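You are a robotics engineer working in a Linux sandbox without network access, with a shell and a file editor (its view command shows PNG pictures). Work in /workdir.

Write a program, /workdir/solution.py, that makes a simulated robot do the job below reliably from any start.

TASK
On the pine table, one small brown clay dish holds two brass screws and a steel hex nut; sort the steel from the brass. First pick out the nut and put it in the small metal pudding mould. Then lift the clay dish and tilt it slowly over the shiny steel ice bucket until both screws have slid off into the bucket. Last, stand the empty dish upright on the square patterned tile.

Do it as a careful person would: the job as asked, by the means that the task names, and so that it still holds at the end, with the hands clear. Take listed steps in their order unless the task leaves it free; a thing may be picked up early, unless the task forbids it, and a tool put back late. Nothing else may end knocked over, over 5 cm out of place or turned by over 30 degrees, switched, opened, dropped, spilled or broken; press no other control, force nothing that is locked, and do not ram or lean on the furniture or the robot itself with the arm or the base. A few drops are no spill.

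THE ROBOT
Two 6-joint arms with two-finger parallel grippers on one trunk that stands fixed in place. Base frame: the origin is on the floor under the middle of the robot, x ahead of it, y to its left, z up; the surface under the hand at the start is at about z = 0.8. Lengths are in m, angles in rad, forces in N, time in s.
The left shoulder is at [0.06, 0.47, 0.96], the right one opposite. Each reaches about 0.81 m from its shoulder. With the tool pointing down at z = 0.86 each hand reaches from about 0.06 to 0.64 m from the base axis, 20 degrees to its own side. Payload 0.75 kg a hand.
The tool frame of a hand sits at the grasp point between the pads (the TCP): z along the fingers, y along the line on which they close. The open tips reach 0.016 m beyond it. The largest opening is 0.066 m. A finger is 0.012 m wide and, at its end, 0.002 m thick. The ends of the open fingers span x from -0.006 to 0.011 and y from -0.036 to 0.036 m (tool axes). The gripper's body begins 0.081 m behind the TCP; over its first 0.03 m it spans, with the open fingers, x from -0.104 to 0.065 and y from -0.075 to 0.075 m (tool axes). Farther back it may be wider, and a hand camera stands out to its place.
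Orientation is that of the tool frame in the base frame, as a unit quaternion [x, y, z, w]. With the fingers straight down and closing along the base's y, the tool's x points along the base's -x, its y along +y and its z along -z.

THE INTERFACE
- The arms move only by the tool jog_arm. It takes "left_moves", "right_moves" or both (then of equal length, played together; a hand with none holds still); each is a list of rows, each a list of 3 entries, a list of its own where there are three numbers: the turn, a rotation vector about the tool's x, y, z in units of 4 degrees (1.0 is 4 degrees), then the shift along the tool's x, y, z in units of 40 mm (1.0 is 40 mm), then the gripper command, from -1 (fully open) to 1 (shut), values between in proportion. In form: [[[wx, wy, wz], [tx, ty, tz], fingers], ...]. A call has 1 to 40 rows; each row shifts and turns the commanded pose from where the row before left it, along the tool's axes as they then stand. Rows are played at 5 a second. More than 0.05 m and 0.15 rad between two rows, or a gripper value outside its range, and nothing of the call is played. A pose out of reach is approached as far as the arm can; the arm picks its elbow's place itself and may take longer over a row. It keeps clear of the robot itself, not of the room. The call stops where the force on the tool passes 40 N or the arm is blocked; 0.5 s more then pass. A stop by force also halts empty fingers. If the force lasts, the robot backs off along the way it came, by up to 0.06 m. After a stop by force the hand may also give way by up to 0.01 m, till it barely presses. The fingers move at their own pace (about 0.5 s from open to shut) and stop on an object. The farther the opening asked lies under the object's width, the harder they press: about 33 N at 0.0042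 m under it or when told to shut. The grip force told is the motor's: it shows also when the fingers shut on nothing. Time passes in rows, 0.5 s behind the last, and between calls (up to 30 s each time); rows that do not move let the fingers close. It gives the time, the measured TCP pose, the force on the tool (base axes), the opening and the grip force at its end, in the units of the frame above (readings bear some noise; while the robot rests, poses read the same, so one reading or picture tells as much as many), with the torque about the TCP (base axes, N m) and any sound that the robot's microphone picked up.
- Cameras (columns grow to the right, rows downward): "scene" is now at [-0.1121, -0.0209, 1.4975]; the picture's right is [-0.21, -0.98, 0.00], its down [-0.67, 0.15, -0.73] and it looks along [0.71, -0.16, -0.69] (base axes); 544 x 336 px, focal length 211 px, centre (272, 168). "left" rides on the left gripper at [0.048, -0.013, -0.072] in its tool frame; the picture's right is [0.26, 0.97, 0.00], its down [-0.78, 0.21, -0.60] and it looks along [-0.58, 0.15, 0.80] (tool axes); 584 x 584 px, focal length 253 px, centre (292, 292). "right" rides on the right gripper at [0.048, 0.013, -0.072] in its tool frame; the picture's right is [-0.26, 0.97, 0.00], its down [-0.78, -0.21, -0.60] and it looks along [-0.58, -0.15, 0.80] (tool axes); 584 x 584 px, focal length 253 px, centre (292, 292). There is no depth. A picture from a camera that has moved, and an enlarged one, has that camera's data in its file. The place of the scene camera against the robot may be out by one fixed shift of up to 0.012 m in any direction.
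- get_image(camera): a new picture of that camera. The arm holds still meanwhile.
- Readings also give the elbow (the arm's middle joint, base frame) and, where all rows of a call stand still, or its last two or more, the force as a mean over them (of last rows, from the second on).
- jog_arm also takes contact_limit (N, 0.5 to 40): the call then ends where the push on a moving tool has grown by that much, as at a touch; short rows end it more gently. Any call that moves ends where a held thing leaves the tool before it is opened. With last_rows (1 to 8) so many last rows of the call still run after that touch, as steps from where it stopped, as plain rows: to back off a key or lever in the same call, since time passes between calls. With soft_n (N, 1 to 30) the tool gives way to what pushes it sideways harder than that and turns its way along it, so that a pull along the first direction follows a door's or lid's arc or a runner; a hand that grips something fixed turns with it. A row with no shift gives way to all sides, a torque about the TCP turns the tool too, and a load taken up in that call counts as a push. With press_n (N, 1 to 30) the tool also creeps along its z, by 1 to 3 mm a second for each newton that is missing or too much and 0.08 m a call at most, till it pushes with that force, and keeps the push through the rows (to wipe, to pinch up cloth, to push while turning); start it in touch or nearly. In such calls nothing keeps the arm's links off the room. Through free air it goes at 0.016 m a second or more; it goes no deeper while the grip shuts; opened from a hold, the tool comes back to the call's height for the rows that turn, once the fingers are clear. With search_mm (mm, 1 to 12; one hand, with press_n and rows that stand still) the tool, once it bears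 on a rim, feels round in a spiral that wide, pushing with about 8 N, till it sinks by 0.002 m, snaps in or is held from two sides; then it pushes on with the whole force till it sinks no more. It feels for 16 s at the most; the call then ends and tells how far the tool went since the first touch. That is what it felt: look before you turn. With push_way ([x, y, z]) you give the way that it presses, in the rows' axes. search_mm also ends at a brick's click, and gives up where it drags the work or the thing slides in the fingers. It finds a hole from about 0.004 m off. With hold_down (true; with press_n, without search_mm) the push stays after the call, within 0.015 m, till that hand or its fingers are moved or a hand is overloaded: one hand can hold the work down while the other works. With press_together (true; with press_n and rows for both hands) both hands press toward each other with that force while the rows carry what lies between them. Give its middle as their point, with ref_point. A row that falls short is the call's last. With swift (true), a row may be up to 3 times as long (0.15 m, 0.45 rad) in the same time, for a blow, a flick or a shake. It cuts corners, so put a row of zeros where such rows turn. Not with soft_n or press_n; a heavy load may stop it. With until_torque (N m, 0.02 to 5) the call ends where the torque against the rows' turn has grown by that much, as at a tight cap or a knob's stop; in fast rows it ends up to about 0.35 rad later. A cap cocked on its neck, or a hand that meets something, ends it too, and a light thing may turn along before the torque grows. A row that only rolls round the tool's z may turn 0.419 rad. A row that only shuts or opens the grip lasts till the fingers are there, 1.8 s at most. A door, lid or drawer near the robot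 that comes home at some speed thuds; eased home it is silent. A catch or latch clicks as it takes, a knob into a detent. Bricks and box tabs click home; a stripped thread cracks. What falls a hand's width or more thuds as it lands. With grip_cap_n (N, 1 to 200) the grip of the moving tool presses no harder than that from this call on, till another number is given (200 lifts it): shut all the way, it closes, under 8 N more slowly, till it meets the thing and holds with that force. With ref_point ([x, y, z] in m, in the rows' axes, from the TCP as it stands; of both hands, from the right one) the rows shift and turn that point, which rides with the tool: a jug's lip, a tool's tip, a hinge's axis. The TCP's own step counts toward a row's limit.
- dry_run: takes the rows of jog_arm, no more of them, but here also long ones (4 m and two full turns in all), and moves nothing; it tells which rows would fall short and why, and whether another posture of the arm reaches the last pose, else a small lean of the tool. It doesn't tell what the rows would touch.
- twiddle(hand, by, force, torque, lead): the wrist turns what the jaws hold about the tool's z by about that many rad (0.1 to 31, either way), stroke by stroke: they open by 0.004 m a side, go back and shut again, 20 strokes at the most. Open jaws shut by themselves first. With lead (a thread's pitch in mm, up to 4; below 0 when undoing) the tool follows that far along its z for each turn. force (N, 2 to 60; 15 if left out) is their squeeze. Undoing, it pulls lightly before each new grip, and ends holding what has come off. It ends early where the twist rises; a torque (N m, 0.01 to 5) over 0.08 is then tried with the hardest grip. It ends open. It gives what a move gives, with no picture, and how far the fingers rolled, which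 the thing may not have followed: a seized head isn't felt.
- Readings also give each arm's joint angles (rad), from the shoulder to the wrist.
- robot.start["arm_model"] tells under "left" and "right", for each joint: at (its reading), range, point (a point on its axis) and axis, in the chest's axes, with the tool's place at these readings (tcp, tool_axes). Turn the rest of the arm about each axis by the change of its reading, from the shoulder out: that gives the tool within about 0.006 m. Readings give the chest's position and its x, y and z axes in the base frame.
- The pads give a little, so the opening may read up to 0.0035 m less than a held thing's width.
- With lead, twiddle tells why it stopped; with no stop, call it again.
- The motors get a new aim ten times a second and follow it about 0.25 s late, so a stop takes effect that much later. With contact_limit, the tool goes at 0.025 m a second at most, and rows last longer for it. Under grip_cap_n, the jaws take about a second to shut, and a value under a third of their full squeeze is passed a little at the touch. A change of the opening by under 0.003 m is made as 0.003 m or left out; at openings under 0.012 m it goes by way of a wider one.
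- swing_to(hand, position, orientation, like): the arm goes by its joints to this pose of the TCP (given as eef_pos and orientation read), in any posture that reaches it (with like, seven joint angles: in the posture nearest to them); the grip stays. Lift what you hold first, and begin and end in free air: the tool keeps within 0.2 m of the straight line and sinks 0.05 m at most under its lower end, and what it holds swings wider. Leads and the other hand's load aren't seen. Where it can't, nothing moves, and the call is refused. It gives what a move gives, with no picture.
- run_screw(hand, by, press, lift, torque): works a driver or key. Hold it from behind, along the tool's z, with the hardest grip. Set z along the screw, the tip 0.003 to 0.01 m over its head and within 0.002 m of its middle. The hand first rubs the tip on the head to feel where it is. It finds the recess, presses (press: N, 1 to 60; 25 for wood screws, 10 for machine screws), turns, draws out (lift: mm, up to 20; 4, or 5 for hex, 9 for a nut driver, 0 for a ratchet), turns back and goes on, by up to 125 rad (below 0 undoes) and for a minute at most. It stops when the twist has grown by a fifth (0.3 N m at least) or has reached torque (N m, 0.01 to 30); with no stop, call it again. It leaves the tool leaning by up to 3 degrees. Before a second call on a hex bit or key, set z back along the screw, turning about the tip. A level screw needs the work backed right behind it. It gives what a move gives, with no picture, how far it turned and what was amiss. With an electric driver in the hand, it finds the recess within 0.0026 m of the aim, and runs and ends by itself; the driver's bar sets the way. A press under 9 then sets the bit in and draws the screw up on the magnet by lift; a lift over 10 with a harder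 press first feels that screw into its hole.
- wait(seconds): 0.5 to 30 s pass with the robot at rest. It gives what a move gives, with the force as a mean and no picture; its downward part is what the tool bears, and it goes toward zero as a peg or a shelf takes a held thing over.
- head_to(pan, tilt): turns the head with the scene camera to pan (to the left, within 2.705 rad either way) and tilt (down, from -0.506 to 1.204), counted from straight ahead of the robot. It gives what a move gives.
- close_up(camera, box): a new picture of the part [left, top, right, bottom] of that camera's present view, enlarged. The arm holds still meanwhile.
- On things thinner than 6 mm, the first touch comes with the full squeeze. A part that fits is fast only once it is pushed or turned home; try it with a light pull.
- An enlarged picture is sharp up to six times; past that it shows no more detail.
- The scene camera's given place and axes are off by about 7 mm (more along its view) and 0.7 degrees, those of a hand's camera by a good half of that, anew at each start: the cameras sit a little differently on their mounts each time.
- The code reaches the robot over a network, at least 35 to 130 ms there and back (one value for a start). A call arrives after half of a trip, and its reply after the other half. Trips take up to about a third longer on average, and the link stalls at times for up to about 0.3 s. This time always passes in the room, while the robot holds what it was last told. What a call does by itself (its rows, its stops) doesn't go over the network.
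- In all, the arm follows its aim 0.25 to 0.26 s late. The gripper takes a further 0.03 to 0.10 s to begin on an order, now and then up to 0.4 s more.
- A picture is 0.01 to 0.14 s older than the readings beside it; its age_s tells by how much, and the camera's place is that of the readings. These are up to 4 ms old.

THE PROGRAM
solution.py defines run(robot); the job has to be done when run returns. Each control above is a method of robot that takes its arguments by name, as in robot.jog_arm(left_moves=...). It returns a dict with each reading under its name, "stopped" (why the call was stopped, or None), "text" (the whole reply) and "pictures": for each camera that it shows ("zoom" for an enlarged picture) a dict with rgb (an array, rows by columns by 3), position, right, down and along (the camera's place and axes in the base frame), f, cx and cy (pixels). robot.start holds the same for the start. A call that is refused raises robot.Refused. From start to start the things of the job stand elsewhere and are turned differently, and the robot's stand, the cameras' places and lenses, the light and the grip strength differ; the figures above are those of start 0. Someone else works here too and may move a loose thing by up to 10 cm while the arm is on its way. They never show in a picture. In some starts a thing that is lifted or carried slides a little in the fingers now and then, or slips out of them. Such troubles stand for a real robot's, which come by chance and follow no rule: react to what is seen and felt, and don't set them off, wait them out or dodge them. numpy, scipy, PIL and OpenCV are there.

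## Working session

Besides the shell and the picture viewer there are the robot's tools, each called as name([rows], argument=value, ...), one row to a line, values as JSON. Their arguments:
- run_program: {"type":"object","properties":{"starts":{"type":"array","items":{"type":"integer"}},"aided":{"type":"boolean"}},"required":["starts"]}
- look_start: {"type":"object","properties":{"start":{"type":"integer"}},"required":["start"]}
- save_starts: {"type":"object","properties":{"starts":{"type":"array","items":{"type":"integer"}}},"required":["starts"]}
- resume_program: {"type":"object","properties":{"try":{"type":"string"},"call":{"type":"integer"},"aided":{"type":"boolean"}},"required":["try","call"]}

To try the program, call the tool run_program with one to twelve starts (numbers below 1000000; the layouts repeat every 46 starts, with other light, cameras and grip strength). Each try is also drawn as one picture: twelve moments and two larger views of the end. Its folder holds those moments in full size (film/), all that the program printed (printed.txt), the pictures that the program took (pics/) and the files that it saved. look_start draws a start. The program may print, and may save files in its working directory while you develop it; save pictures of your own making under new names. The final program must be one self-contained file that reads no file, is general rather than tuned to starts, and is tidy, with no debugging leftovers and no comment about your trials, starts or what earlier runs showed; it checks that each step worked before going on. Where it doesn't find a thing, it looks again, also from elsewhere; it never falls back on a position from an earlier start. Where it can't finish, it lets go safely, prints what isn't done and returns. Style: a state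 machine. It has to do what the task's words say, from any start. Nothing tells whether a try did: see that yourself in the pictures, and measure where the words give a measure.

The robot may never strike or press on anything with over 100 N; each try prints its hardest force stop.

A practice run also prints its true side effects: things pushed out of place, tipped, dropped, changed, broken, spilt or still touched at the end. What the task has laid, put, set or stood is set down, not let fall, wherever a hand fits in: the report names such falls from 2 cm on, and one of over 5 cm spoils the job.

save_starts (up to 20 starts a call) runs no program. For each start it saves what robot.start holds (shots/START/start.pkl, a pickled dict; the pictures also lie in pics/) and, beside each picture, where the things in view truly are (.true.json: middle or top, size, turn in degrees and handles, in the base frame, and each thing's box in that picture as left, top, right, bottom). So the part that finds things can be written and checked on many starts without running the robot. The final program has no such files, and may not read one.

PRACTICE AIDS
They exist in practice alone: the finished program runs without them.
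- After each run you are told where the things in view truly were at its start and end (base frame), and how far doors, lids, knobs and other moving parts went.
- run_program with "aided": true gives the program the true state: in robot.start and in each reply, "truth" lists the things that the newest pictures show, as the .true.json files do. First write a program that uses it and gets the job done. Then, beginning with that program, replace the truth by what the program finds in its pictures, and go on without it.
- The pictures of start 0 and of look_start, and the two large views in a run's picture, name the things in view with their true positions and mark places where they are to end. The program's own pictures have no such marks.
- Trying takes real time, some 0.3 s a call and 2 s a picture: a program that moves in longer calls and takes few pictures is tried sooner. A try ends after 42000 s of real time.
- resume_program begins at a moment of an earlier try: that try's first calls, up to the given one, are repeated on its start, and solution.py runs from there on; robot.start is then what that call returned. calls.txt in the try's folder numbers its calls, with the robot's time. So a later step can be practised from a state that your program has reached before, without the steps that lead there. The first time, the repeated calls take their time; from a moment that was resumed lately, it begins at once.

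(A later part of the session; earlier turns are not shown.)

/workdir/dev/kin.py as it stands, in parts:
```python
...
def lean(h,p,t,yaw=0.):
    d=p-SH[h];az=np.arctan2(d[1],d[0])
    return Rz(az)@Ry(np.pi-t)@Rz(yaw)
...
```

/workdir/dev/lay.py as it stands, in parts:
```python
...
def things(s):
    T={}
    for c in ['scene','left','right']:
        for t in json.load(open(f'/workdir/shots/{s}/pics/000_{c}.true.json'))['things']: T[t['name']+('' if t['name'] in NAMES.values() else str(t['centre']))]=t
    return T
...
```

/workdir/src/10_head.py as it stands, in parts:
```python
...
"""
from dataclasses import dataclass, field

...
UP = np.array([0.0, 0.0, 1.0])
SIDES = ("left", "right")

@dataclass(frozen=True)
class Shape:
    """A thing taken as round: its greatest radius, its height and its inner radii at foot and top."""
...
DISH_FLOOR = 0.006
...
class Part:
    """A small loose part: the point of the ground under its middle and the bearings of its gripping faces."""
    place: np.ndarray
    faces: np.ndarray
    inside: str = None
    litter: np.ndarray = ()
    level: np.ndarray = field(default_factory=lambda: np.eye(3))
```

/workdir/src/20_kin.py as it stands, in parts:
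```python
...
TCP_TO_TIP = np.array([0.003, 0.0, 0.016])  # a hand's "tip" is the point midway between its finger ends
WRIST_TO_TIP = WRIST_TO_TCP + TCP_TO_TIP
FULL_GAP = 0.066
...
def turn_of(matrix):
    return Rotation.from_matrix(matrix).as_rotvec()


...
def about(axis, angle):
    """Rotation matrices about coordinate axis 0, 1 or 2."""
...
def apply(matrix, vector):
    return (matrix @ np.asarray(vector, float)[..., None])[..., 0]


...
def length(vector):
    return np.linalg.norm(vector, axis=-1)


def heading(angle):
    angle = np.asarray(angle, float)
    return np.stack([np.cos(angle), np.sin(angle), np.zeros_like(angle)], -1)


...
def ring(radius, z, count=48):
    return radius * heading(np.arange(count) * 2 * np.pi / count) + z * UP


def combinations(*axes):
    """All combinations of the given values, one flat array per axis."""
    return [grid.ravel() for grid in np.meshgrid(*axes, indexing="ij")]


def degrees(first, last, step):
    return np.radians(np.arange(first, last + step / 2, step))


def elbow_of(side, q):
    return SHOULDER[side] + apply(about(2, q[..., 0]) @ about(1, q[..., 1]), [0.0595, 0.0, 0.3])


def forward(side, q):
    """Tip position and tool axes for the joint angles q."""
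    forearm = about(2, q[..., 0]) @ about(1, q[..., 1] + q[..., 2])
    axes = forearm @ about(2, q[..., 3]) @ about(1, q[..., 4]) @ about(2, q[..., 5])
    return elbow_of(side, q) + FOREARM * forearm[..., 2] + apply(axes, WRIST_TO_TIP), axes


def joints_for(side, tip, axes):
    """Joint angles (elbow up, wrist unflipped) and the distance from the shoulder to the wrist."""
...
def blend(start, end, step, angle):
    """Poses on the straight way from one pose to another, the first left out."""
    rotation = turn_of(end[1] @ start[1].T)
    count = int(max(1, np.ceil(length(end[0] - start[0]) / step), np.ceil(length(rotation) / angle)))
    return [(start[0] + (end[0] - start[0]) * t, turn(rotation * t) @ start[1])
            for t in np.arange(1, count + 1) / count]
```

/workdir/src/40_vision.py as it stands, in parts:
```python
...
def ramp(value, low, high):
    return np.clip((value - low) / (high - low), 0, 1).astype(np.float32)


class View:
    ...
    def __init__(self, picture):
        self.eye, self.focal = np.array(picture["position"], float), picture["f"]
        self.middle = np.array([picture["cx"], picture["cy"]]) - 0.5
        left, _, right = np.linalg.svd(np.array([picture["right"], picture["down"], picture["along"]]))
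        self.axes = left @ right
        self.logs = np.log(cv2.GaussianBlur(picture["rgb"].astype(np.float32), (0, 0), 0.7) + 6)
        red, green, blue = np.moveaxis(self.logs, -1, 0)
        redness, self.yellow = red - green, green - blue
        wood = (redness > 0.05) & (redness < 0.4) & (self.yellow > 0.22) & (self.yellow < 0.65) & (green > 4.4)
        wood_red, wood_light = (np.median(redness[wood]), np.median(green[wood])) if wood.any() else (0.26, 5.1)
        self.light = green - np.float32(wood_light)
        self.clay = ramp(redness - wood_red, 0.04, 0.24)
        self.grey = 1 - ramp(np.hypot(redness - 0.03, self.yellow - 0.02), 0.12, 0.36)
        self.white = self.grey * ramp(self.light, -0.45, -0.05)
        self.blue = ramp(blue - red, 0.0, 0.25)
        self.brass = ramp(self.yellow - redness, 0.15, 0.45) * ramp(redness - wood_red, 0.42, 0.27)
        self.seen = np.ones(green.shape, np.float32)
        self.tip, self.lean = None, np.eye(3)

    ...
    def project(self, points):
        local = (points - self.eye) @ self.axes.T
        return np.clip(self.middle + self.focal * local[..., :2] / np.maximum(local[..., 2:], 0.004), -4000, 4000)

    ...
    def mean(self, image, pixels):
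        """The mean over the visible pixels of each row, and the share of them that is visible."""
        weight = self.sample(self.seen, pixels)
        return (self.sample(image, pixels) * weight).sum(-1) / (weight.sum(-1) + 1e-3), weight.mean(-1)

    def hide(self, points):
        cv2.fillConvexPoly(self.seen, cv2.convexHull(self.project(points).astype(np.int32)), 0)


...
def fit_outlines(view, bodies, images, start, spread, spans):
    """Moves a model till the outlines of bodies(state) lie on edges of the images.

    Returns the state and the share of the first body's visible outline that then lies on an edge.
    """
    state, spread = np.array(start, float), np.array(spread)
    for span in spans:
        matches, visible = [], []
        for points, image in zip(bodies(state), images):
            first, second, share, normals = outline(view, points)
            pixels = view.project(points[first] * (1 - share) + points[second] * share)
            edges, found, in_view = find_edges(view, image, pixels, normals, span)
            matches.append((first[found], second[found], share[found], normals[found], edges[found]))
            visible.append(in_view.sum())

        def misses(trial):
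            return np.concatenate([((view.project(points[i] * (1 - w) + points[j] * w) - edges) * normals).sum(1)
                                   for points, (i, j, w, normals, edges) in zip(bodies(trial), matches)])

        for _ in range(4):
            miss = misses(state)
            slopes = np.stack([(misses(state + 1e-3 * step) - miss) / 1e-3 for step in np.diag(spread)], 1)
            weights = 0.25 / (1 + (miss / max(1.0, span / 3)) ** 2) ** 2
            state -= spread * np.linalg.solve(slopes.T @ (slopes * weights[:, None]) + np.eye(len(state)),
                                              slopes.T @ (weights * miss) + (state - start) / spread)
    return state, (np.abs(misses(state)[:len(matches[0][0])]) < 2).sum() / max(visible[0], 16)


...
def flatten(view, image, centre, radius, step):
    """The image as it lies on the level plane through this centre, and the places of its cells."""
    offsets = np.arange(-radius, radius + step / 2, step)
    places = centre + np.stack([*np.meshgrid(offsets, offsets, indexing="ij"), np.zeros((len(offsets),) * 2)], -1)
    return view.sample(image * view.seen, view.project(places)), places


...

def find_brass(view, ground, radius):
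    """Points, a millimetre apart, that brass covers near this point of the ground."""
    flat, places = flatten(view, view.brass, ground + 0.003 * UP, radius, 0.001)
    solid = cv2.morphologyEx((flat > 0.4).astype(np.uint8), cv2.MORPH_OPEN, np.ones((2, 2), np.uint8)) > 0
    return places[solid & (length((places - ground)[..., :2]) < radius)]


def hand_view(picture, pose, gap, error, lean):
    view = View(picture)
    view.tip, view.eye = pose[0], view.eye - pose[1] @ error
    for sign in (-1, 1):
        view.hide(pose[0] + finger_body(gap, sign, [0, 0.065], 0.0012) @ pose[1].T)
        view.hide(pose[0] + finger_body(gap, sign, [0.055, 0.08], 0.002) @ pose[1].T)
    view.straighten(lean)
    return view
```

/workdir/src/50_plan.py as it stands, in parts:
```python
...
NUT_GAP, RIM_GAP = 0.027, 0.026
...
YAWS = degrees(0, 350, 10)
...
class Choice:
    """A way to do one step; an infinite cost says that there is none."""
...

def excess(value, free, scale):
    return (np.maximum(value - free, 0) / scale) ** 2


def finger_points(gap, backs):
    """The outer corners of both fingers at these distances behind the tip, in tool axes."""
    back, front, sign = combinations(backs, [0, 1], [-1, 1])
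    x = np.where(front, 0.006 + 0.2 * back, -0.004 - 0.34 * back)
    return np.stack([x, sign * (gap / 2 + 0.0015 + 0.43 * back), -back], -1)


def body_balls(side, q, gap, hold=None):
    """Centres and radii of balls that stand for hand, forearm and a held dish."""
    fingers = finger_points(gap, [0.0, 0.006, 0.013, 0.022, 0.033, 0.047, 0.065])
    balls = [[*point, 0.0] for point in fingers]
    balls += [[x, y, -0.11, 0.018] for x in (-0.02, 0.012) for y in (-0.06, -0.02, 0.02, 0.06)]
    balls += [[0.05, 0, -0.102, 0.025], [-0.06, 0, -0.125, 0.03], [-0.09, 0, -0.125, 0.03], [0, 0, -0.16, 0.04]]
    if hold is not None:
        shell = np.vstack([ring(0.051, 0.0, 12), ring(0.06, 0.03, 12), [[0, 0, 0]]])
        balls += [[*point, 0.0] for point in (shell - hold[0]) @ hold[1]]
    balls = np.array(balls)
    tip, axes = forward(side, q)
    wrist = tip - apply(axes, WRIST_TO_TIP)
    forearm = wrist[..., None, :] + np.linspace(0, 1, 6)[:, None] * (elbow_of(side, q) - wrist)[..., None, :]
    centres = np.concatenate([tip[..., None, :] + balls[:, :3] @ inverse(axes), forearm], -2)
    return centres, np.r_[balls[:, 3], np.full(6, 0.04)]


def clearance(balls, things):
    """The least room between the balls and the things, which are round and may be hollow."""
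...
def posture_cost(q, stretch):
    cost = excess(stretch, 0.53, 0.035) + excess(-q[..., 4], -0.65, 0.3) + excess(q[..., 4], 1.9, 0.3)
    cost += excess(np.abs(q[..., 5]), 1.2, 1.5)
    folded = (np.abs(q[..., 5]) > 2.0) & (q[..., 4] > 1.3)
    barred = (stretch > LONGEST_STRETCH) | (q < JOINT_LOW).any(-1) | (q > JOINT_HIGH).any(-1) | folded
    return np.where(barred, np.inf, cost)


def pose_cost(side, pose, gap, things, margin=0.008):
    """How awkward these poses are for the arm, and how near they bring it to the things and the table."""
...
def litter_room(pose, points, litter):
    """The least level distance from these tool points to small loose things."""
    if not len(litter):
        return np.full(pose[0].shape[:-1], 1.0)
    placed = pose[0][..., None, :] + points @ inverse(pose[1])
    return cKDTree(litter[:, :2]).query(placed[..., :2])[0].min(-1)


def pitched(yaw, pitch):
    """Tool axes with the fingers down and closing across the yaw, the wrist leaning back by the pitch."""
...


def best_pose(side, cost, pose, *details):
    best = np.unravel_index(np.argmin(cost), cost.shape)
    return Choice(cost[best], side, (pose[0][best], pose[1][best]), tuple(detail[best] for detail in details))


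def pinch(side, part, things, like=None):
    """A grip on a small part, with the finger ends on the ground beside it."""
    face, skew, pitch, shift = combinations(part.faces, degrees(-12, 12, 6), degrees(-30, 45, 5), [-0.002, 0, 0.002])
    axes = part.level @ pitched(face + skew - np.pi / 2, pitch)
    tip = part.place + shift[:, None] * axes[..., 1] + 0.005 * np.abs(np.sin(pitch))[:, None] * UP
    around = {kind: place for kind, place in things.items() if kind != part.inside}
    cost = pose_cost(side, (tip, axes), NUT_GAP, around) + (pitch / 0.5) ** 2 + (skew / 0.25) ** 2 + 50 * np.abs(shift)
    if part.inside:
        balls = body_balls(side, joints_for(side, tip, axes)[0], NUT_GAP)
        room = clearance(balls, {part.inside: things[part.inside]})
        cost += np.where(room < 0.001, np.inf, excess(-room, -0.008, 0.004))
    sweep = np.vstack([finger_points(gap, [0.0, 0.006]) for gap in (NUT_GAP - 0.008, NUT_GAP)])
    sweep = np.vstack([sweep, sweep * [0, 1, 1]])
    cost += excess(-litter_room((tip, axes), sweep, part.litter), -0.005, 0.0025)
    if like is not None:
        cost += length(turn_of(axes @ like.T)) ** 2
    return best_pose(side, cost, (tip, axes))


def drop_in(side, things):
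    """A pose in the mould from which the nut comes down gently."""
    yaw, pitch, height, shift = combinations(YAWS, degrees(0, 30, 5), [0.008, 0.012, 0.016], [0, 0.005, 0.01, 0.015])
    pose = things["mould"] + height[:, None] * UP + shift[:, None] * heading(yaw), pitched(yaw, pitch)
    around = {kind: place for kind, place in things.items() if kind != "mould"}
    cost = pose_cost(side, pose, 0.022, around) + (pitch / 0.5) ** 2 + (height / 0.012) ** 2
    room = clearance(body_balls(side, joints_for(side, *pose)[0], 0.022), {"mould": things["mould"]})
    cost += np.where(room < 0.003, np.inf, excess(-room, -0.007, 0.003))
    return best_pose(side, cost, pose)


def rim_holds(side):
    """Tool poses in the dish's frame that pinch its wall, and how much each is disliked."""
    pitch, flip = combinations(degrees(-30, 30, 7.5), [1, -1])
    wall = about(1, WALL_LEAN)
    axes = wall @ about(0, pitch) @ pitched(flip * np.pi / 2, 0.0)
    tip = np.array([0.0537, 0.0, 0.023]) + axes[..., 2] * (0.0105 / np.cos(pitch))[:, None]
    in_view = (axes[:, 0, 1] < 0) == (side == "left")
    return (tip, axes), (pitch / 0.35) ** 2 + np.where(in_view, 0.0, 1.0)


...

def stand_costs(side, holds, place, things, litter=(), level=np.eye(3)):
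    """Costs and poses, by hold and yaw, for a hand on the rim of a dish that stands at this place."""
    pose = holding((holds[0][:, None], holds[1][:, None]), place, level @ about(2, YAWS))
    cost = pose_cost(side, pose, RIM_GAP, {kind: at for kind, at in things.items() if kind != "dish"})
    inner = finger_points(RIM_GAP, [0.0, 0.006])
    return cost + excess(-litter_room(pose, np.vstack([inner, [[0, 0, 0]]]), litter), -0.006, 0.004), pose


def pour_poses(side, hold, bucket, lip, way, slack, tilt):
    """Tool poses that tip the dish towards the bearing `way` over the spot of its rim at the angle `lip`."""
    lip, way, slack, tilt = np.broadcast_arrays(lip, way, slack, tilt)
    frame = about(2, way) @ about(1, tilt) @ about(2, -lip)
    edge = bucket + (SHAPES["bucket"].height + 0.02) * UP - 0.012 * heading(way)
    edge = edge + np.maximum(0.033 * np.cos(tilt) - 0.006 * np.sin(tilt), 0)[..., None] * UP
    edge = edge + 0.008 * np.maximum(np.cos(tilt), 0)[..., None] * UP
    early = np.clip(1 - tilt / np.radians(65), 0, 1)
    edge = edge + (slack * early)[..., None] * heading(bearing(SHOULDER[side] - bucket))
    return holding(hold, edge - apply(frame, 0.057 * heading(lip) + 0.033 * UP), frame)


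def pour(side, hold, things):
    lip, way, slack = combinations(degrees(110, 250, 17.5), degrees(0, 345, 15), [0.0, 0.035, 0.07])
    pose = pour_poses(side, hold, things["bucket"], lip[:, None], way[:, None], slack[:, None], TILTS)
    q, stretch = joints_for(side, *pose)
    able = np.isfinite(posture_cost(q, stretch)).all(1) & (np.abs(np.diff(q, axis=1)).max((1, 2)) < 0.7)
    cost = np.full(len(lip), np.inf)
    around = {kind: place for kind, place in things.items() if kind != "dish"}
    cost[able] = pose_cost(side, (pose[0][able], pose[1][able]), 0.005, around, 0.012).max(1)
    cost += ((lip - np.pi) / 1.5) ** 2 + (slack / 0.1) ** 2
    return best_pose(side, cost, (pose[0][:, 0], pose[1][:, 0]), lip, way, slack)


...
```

View /workdir/v/a.png

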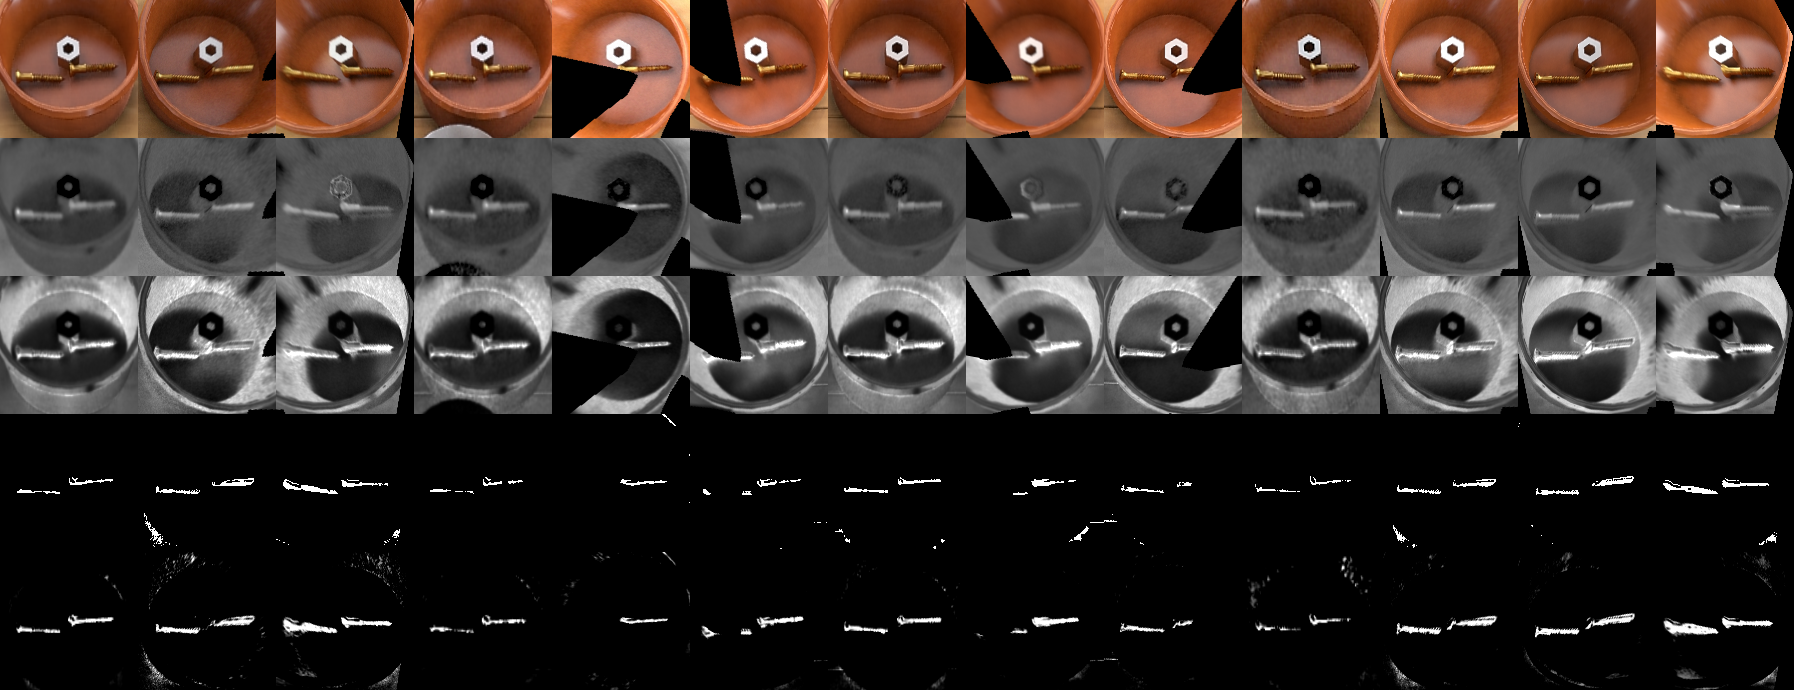

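```bash
cd /workdir; cat > src/30_arm.py <<'E'


# ---------------------------------------------------------------- moving an arm

class Setback(Exception):
    """A step did not work out."""


class Link:
    """The robot's controls, with the newest readings kept at hand."""

    def __init__(self, robot):
        self.robot, self.reading = robot, robot.start

    def call(self, control, **arguments):
        try:
            reply = getattr(self.robot, control)(**arguments)
        except self.robot.Refused as refusal:
            raise Setback(f"{control} was refused: {refusal}") from refusal
        if "left_eef_pos" in reply:
            self.reading = reply
        return reply


class Arm:
    """One arm, with what has been learned about its errors.

    Friction holds the joints back, so every aim is led by a learned amount.  The hand truly leans
    otherwise than it reads (lean), and it finds things a little off the scene camera's places (offset).
    """

    def __init__(self, link, side):
        self.link, self.side = link, side
        self.lean, self.offset, self.camera_error = np.eye(3), None, None
        self.load, self.hold = None, None
        self.grip, self.aim = -1.0, self.read_pose
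        self.way, self.learned = np.zeros(6), {1: np.zeros(6), -1: np.zeros(6)}

    @property
    def q(self):
        mirror = -1 if self.side == "left" else 1
        angles = np.array(self.link.reading[self.side + "_joint angles"])
        return angles[[0, 1, 3, 4, 5, 6]] * [mirror, 1, 1, mirror, 1, mirror]

    @property
    def read_pose(self):
        axes = Rotation.from_quat(self.link.reading[self.side + "_orientation"]).as_matrix()
        return np.array(self.link.reading[self.side + "_eef_pos"]) + axes @ TCP_TO_TIP, axes

    @property
    def pose(self):
        tip, axes = self.read_pose
        return tip, self.lean.T @ axes

    @property
    def gap(self):
        return self.link.reading[self.side + "_finger_gap"]

    def joints(self, pose):
        return joints_for(self.side, pose[0], self.lean @ pose[1])

    def pose_at(self, q):
        tip, axes = forward(self.side, q)
        return tip, self.lean.T @ axes

    def lead(self, q):
        rising = np.array([0.002, 0.006, 0.004, 0.003, 0.004, 0.002]) + self.learned[1]
        falling = self.learned[-1] - [0.003, 0.017 + 0.026 * max(q[1], 0), 0.008, 0.003, 0.004, 0.002]
        return np.where(self.way > 0, rising, np.where(self.way < 0, falling, 0.0))

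    def rows_to(self, pose):
        """The rows of jog_arm that take the aim to this pose."""
        rows = []
        for tip, axes in blend(self.aim, pose, 0.045, 0.14):
            shift = self.aim[1].T @ (tip - self.aim[0] - (axes - self.aim[1]) @ TCP_TO_TIP)
            rows.append([(turn_of(self.aim[1].T @ axes) / np.radians(4)).tolist(), (shift / 0.04).tolist(), self.grip])
            self.aim = tip, axes
        return rows

    def play(self, rows, rests=1):
        """Plays the rows and rests a moment; False where the robot stopped them."""
        rows = rows + [[[0.0] * 3, [0.0] * 3, self.grip]] * rests
        for first in range(0, len(rows), 40):
            stopped = self.link.call("jog_arm", **{self.side + "_moves": rows[first:first + 40]})["stopped"]
            if stopped:
                self.aim, self.way = self.read_pose, np.zeros(6)
            if self.load and self.gap < HELD_GAPS[self.load][0]:
                raise Setback(f"the {self.load} slipped from the fingers")
            if stopped:
                return False
        return True

    def drive(self, goals, learn=True):
        """Takes the joints through these angles, one row each."""
        expected, driven, rows = self.q, np.zeros(6, bool), []
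        held = joints_for(self.side, *self.aim)[0]
        for goal in goals:
            step = goal - expected
            moving = (np.abs(step) > 0.002) | (step * self.way > 0.0003)
            self.way = np.where(moving, np.sign(step), self.way)
            expected = np.where(moving, goal, expected)
            driven |= moving
            rows += self.rows_to(forward(self.side, np.where(driven, expected + self.lead(expected), held)))
        if not self.play(rows):
            return False
        if learn:
            miss = np.clip(expected - self.q, -0.012, 0.012) * driven
            for way in (1, -1):
                self.learned[way] = np.clip(self.learned[way] + miss * np.where(self.way == way, 0.7, 0.3), -0.02, 0.02)
        return True

    def follow(self, path, learn=True):
        """Drives along a path.  Friction alone can trip the force stop, so a stop is tried again."""
        for _ in range(4):
            if self.drive(path, learn):
                return
            path = path[np.argmin(length(path - self.q)):]
            path = np.vstack([self.q + (path[0] - self.q) * np.array([[0.33], [0.67]]), path])
        raise Setback(f"the {self.side} arm is blocked")

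    def glide(self, pose, step=0.008, learn=True):
        """Goes straight to a pose near by."""
        self.follow(np.array([self.joints(stage)[0] for stage in blend(self.pose, pose, step, 0.06)]), learn)

    def settle(self, pose, within):
        """Trims the tip's place in free air, sparing the shoulder, whose friction is by far the greatest."""
        for _ in range(4):
            miss = pose[0] - self.pose[0]
            if length(miss * [1, 1, 0.5]) < within:
                return
            q = self.q
            tip, axes = self.pose_at(q)
            tips, turned = self.pose_at(q + 1e-4 * np.eye(6))
            slopes = np.vstack([(tips - tip).T, 0.03 * turn_of(turned @ axes.T).T]) / 1e-4
            wanted = np.r_[miss, 0.03 * turn_of(pose[1] @ axes.T)]
            if length(miss) < 0.006:
                slopes[:, 1] = 0
            self.drive([q + np.linalg.solve(slopes.T @ slopes + 1e-4 * np.eye(6), slopes.T @ wanted)])

    def ease(self):
        """Stops pressing: the aim comes back to where the hand is."""
        self.way = np.zeros(6)
        self.play(self.rows_to(forward(self.side, self.q - [0, 0.004, 0, 0, 0, 0])))

    def set_gap(self, gap):
        self.grip = float(np.clip(1 - 2 * gap / FULL_GAP, -1, 1))
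        self.play([], rests=4)
E
python - <<'E'
s=open('src/10_head.py').read()
s=s[:s.index('@dataclass\nclass Part')].rstrip()+'''
HELD_GAPS = {"nut": (0.006, 0.021), "dish": (0.0015, 0.0085)}  # openings that tell of a sound grip


@dataclass
class Part:
    """A small loose part: the point of the ground under it, the bearing of a face, and what lies about."""
    place: np.ndarray
    face: float
    inside: str = None
    litter: np.ndarray = ()
'''
s=s.replace('from dataclasses import dataclass, field','from dataclasses import dataclass, replace')
open('src/10_head.py','w').write(s)

s=open('src/50_plan.py').read()
import re
for a,b in [('(side, ','(arm, '),('(side)','(arm)'),('elbow_of(arm,','elbow_of(arm.side,'),('SHOULDER[side]','SHOULDER[arm.side]'),('joints_for(arm, *pose)','arm.joints(pose)'),('joints_for(arm, tip, axes)','arm.joints((tip, axes))'),
  ('joints_for(arm, *goal)','arm.joints(goal)'),('(side == "left")','(arm.side == "left")'),('Choice(cost[best], side,','Choice(cost[best], arm,'),('    side: str = None','    arm: Arm = None'),
  ('''def other(arm):
    return SIDES[1 - SIDES.index(arm)]


''',''),('joints_for(arm, ','joints_for(arm.side, ')]:
    assert a in s,a
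    s=s.replace(a,b)
s=s.replace('''    tip, axes = forward(arm, q)
    wrist = tip - apply(axes, WRIST_TO_TIP)
    forearm''','''    tip, axes = arm.pose_at(q)
    wrist = tip - apply(axes, WRIST_TO_TIP)
    forearm''').replace('forward(arm, ','forward(arm.side, ')
s=s.replace('''    cost = excess(stretch, 0.53, 0.035) + excess(-q[..., 4], -0.65, 0.3) + excess(q[..., 4], 1.9, 0.3)
    cost += excess(np.abs(q[..., 5]), 1.2, 1.5)''','''    cost = excess(stretch, 0.53, 0.035) + excess(stretch, 0.575, 0.007)
    cost += excess(-q[..., 4], -0.65, 0.3) + excess(q[..., 4], 1.9, 0.3) + excess(np.abs(q[..., 5]), 1.2, 1.5)''')
a=s.index('def pinch');b=s.index('def drop_in')
s=s[:a]+'''def pinch(arm, part, things, like=None, shunned=()):
    """A grip on a small part, with the finger ends on the ground beside it."""
    yaw, pitch, ahead, aside = combinations(degrees(0, 354, 6), degrees(-20, 45, 5), [0, 0.002, 0.004], [-0.002, 0, 0.002])
    yaw = yaw + part.face + np.pi / 2
    skew = (yaw - part.face + np.pi / 6) % (np.pi / 3) - np.pi / 6
    skew = np.pi / 6 - np.abs(skew)
    axes = pitched(yaw, pitch)
    tip = part.place + ahead[:, None] * heading(yaw) + aside[:, None] * axes[..., 1]
    tip = tip + 0.005 * np.abs(np.sin(pitch))[:, None] * UP
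    cost = pose_cost(arm, (tip, axes), NUT_GAP, without(things, part.inside)) + (pitch / 0.5) ** 2 + (skew / 0.4) ** 2
    cost += 100 * np.abs(aside) + ((ahead - 0.003 * np.sin(pitch)) / 0.003) ** 2
    if part.inside:
        room = clearance(body_balls(arm, arm.joints((tip, axes))[0], NUT_GAP), {part.inside: things[part.inside]})
        cost += np.where(room < 0.001, np.inf, excess(-room, -0.008, 0.004))
    sweep = np.vstack([finger_points(gap, [0.0, 0.004]) for gap in (NUT_GAP - 0.007, NUT_GAP)])
    cost += excess(-litter_room((tip, axes), np.vstack([sweep, sweep * [0, 1, 1]]), part.litter), -0.005, 0.002)
    if like is not None:
        cost += length(turn_of(axes @ like.T)) ** 2
    for failed in shunned:
        cost += 3 * np.exp(-(length(turn_of(axes @ failed.T)) / 0.3) ** 2)
    return best_pose(arm, cost, (tip, axes))


'''+s[b:]
s=s.replace('''def excess(''','''def without(things, *kinds):
    return {kind: place for kind, place in things.items() if kind not in kinds}


def excess(''')
s=s.replace('''    around = {kind: place for kind, place in things.items() if kind != "mould"}
    cost = pose_cost(arm, pose, 0.022, around)''','''    cost = pose_cost(arm, pose, 0.022, without(things, "mould"))''')
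s=s.replace('''    around = {kind: place for kind, place in things.items() if kind != "dish"}
''','').replace('0.005, around, 0.012','0.005, without(things, "dish"), 0.012')
s=s.replace('litter=(), level=np.eye(3))','litter=())').replace('level @ about(2, YAWS)','about(2, YAWS)').replace('{kind: at for kind, at in things.items() if kind != "dish"}','things')
s=s.replace("shell = np.vstack([ring(0.051, 0.0, 12), ring(0.06, 0.03, 12), [[0, 0, 0]]])","shell = np.vstack([ring(0.012, 0.0, 3), ring(0.03, 0.0, 8), ring(0.051, 0.0, 12), ring(0.06, 0.03, 16)])")
open('src/50_plan.py','w').write(s)

s=open('src/40_vision.py').read()
s=s.replace('''        self.brass = ramp(self.yellow - redness, 0.15, 0.45) * ramp(redness - wood_red, 0.42, 0.27)
''','''        self.brass = np.minimum(self.yellow - 1.3 * redness, self.yellow - 0.45)
''').replace("        self.logs = np.log(","        logs = np.log(").replace("np.moveaxis(self.logs,","np.moveaxis(logs,")
a=s.index('def find_brass');b=s.index('def hand_view')
s=s[:a]+'''def find_brass(view, dish):
    """Points, a millimetre apart, that brass covers in the dish."""
    flat, places = flatten(view, view.brass + 2, dish + (DISH_FLOOR + 0.003) * UP, 0.048, 0.001)
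    inside = (length((places - dish)[..., :2]) < 0.048) & (flat > 0.5)
    if not inside.any():
        return np.zeros((0, 3))
    brass = inside & (flat > max(np.percentile(flat[inside], 88) + 0.1, 2.0))
    labels = cv2.connectedComponents(cv2.dilate(brass.astype(np.uint8), np.ones((2, 2), np.uint8)))[1] * brass
    return places[brass & (np.bincount(labels.ravel())[labels] >= 12)]


'''+s[b:]
s=s.replace('''    def hide(self, points):''','''    def hide_balls(self, centres, radii):
        for pixel, radius in zip(self.project(centres), self.focal * radii / length(centres - self.eye)):
            cv2.circle(self.seen, tuple(pixel.astype(int).tolist()), int(1.1 * radius), 0, -1)

    def hide(self, points):''')
s=s.replace('''    return state, (np.abs(misses(state)[:len(matches[0][0])]) < 2).sum() / max(visible[0], 16)''','''    tolerance = max(2.0, 0.001 * view.focal / length(bodies(state)[0] - view.eye).mean())
    return state, (np.abs(misses(state)[:len(matches[0][0])]) < tolerance).sum() / max(visible[0], 16)''')
open('src/40_vision.py','w').write(s)
E
grep -n "skew" src/50_plan.py
```

```text
117:    skew = (yaw - part.face + np.pi / 6) % (np.pi / 3) - np.pi / 6
118:    skew = np.pi / 6 - np.abs(skew)
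122:    cost = pose_cost(arm, (tip, axes), NUT_GAP, without(things, part.inside)) + (pitch / 0.5) ** 2 + (skew / 0.4) ** 2
```

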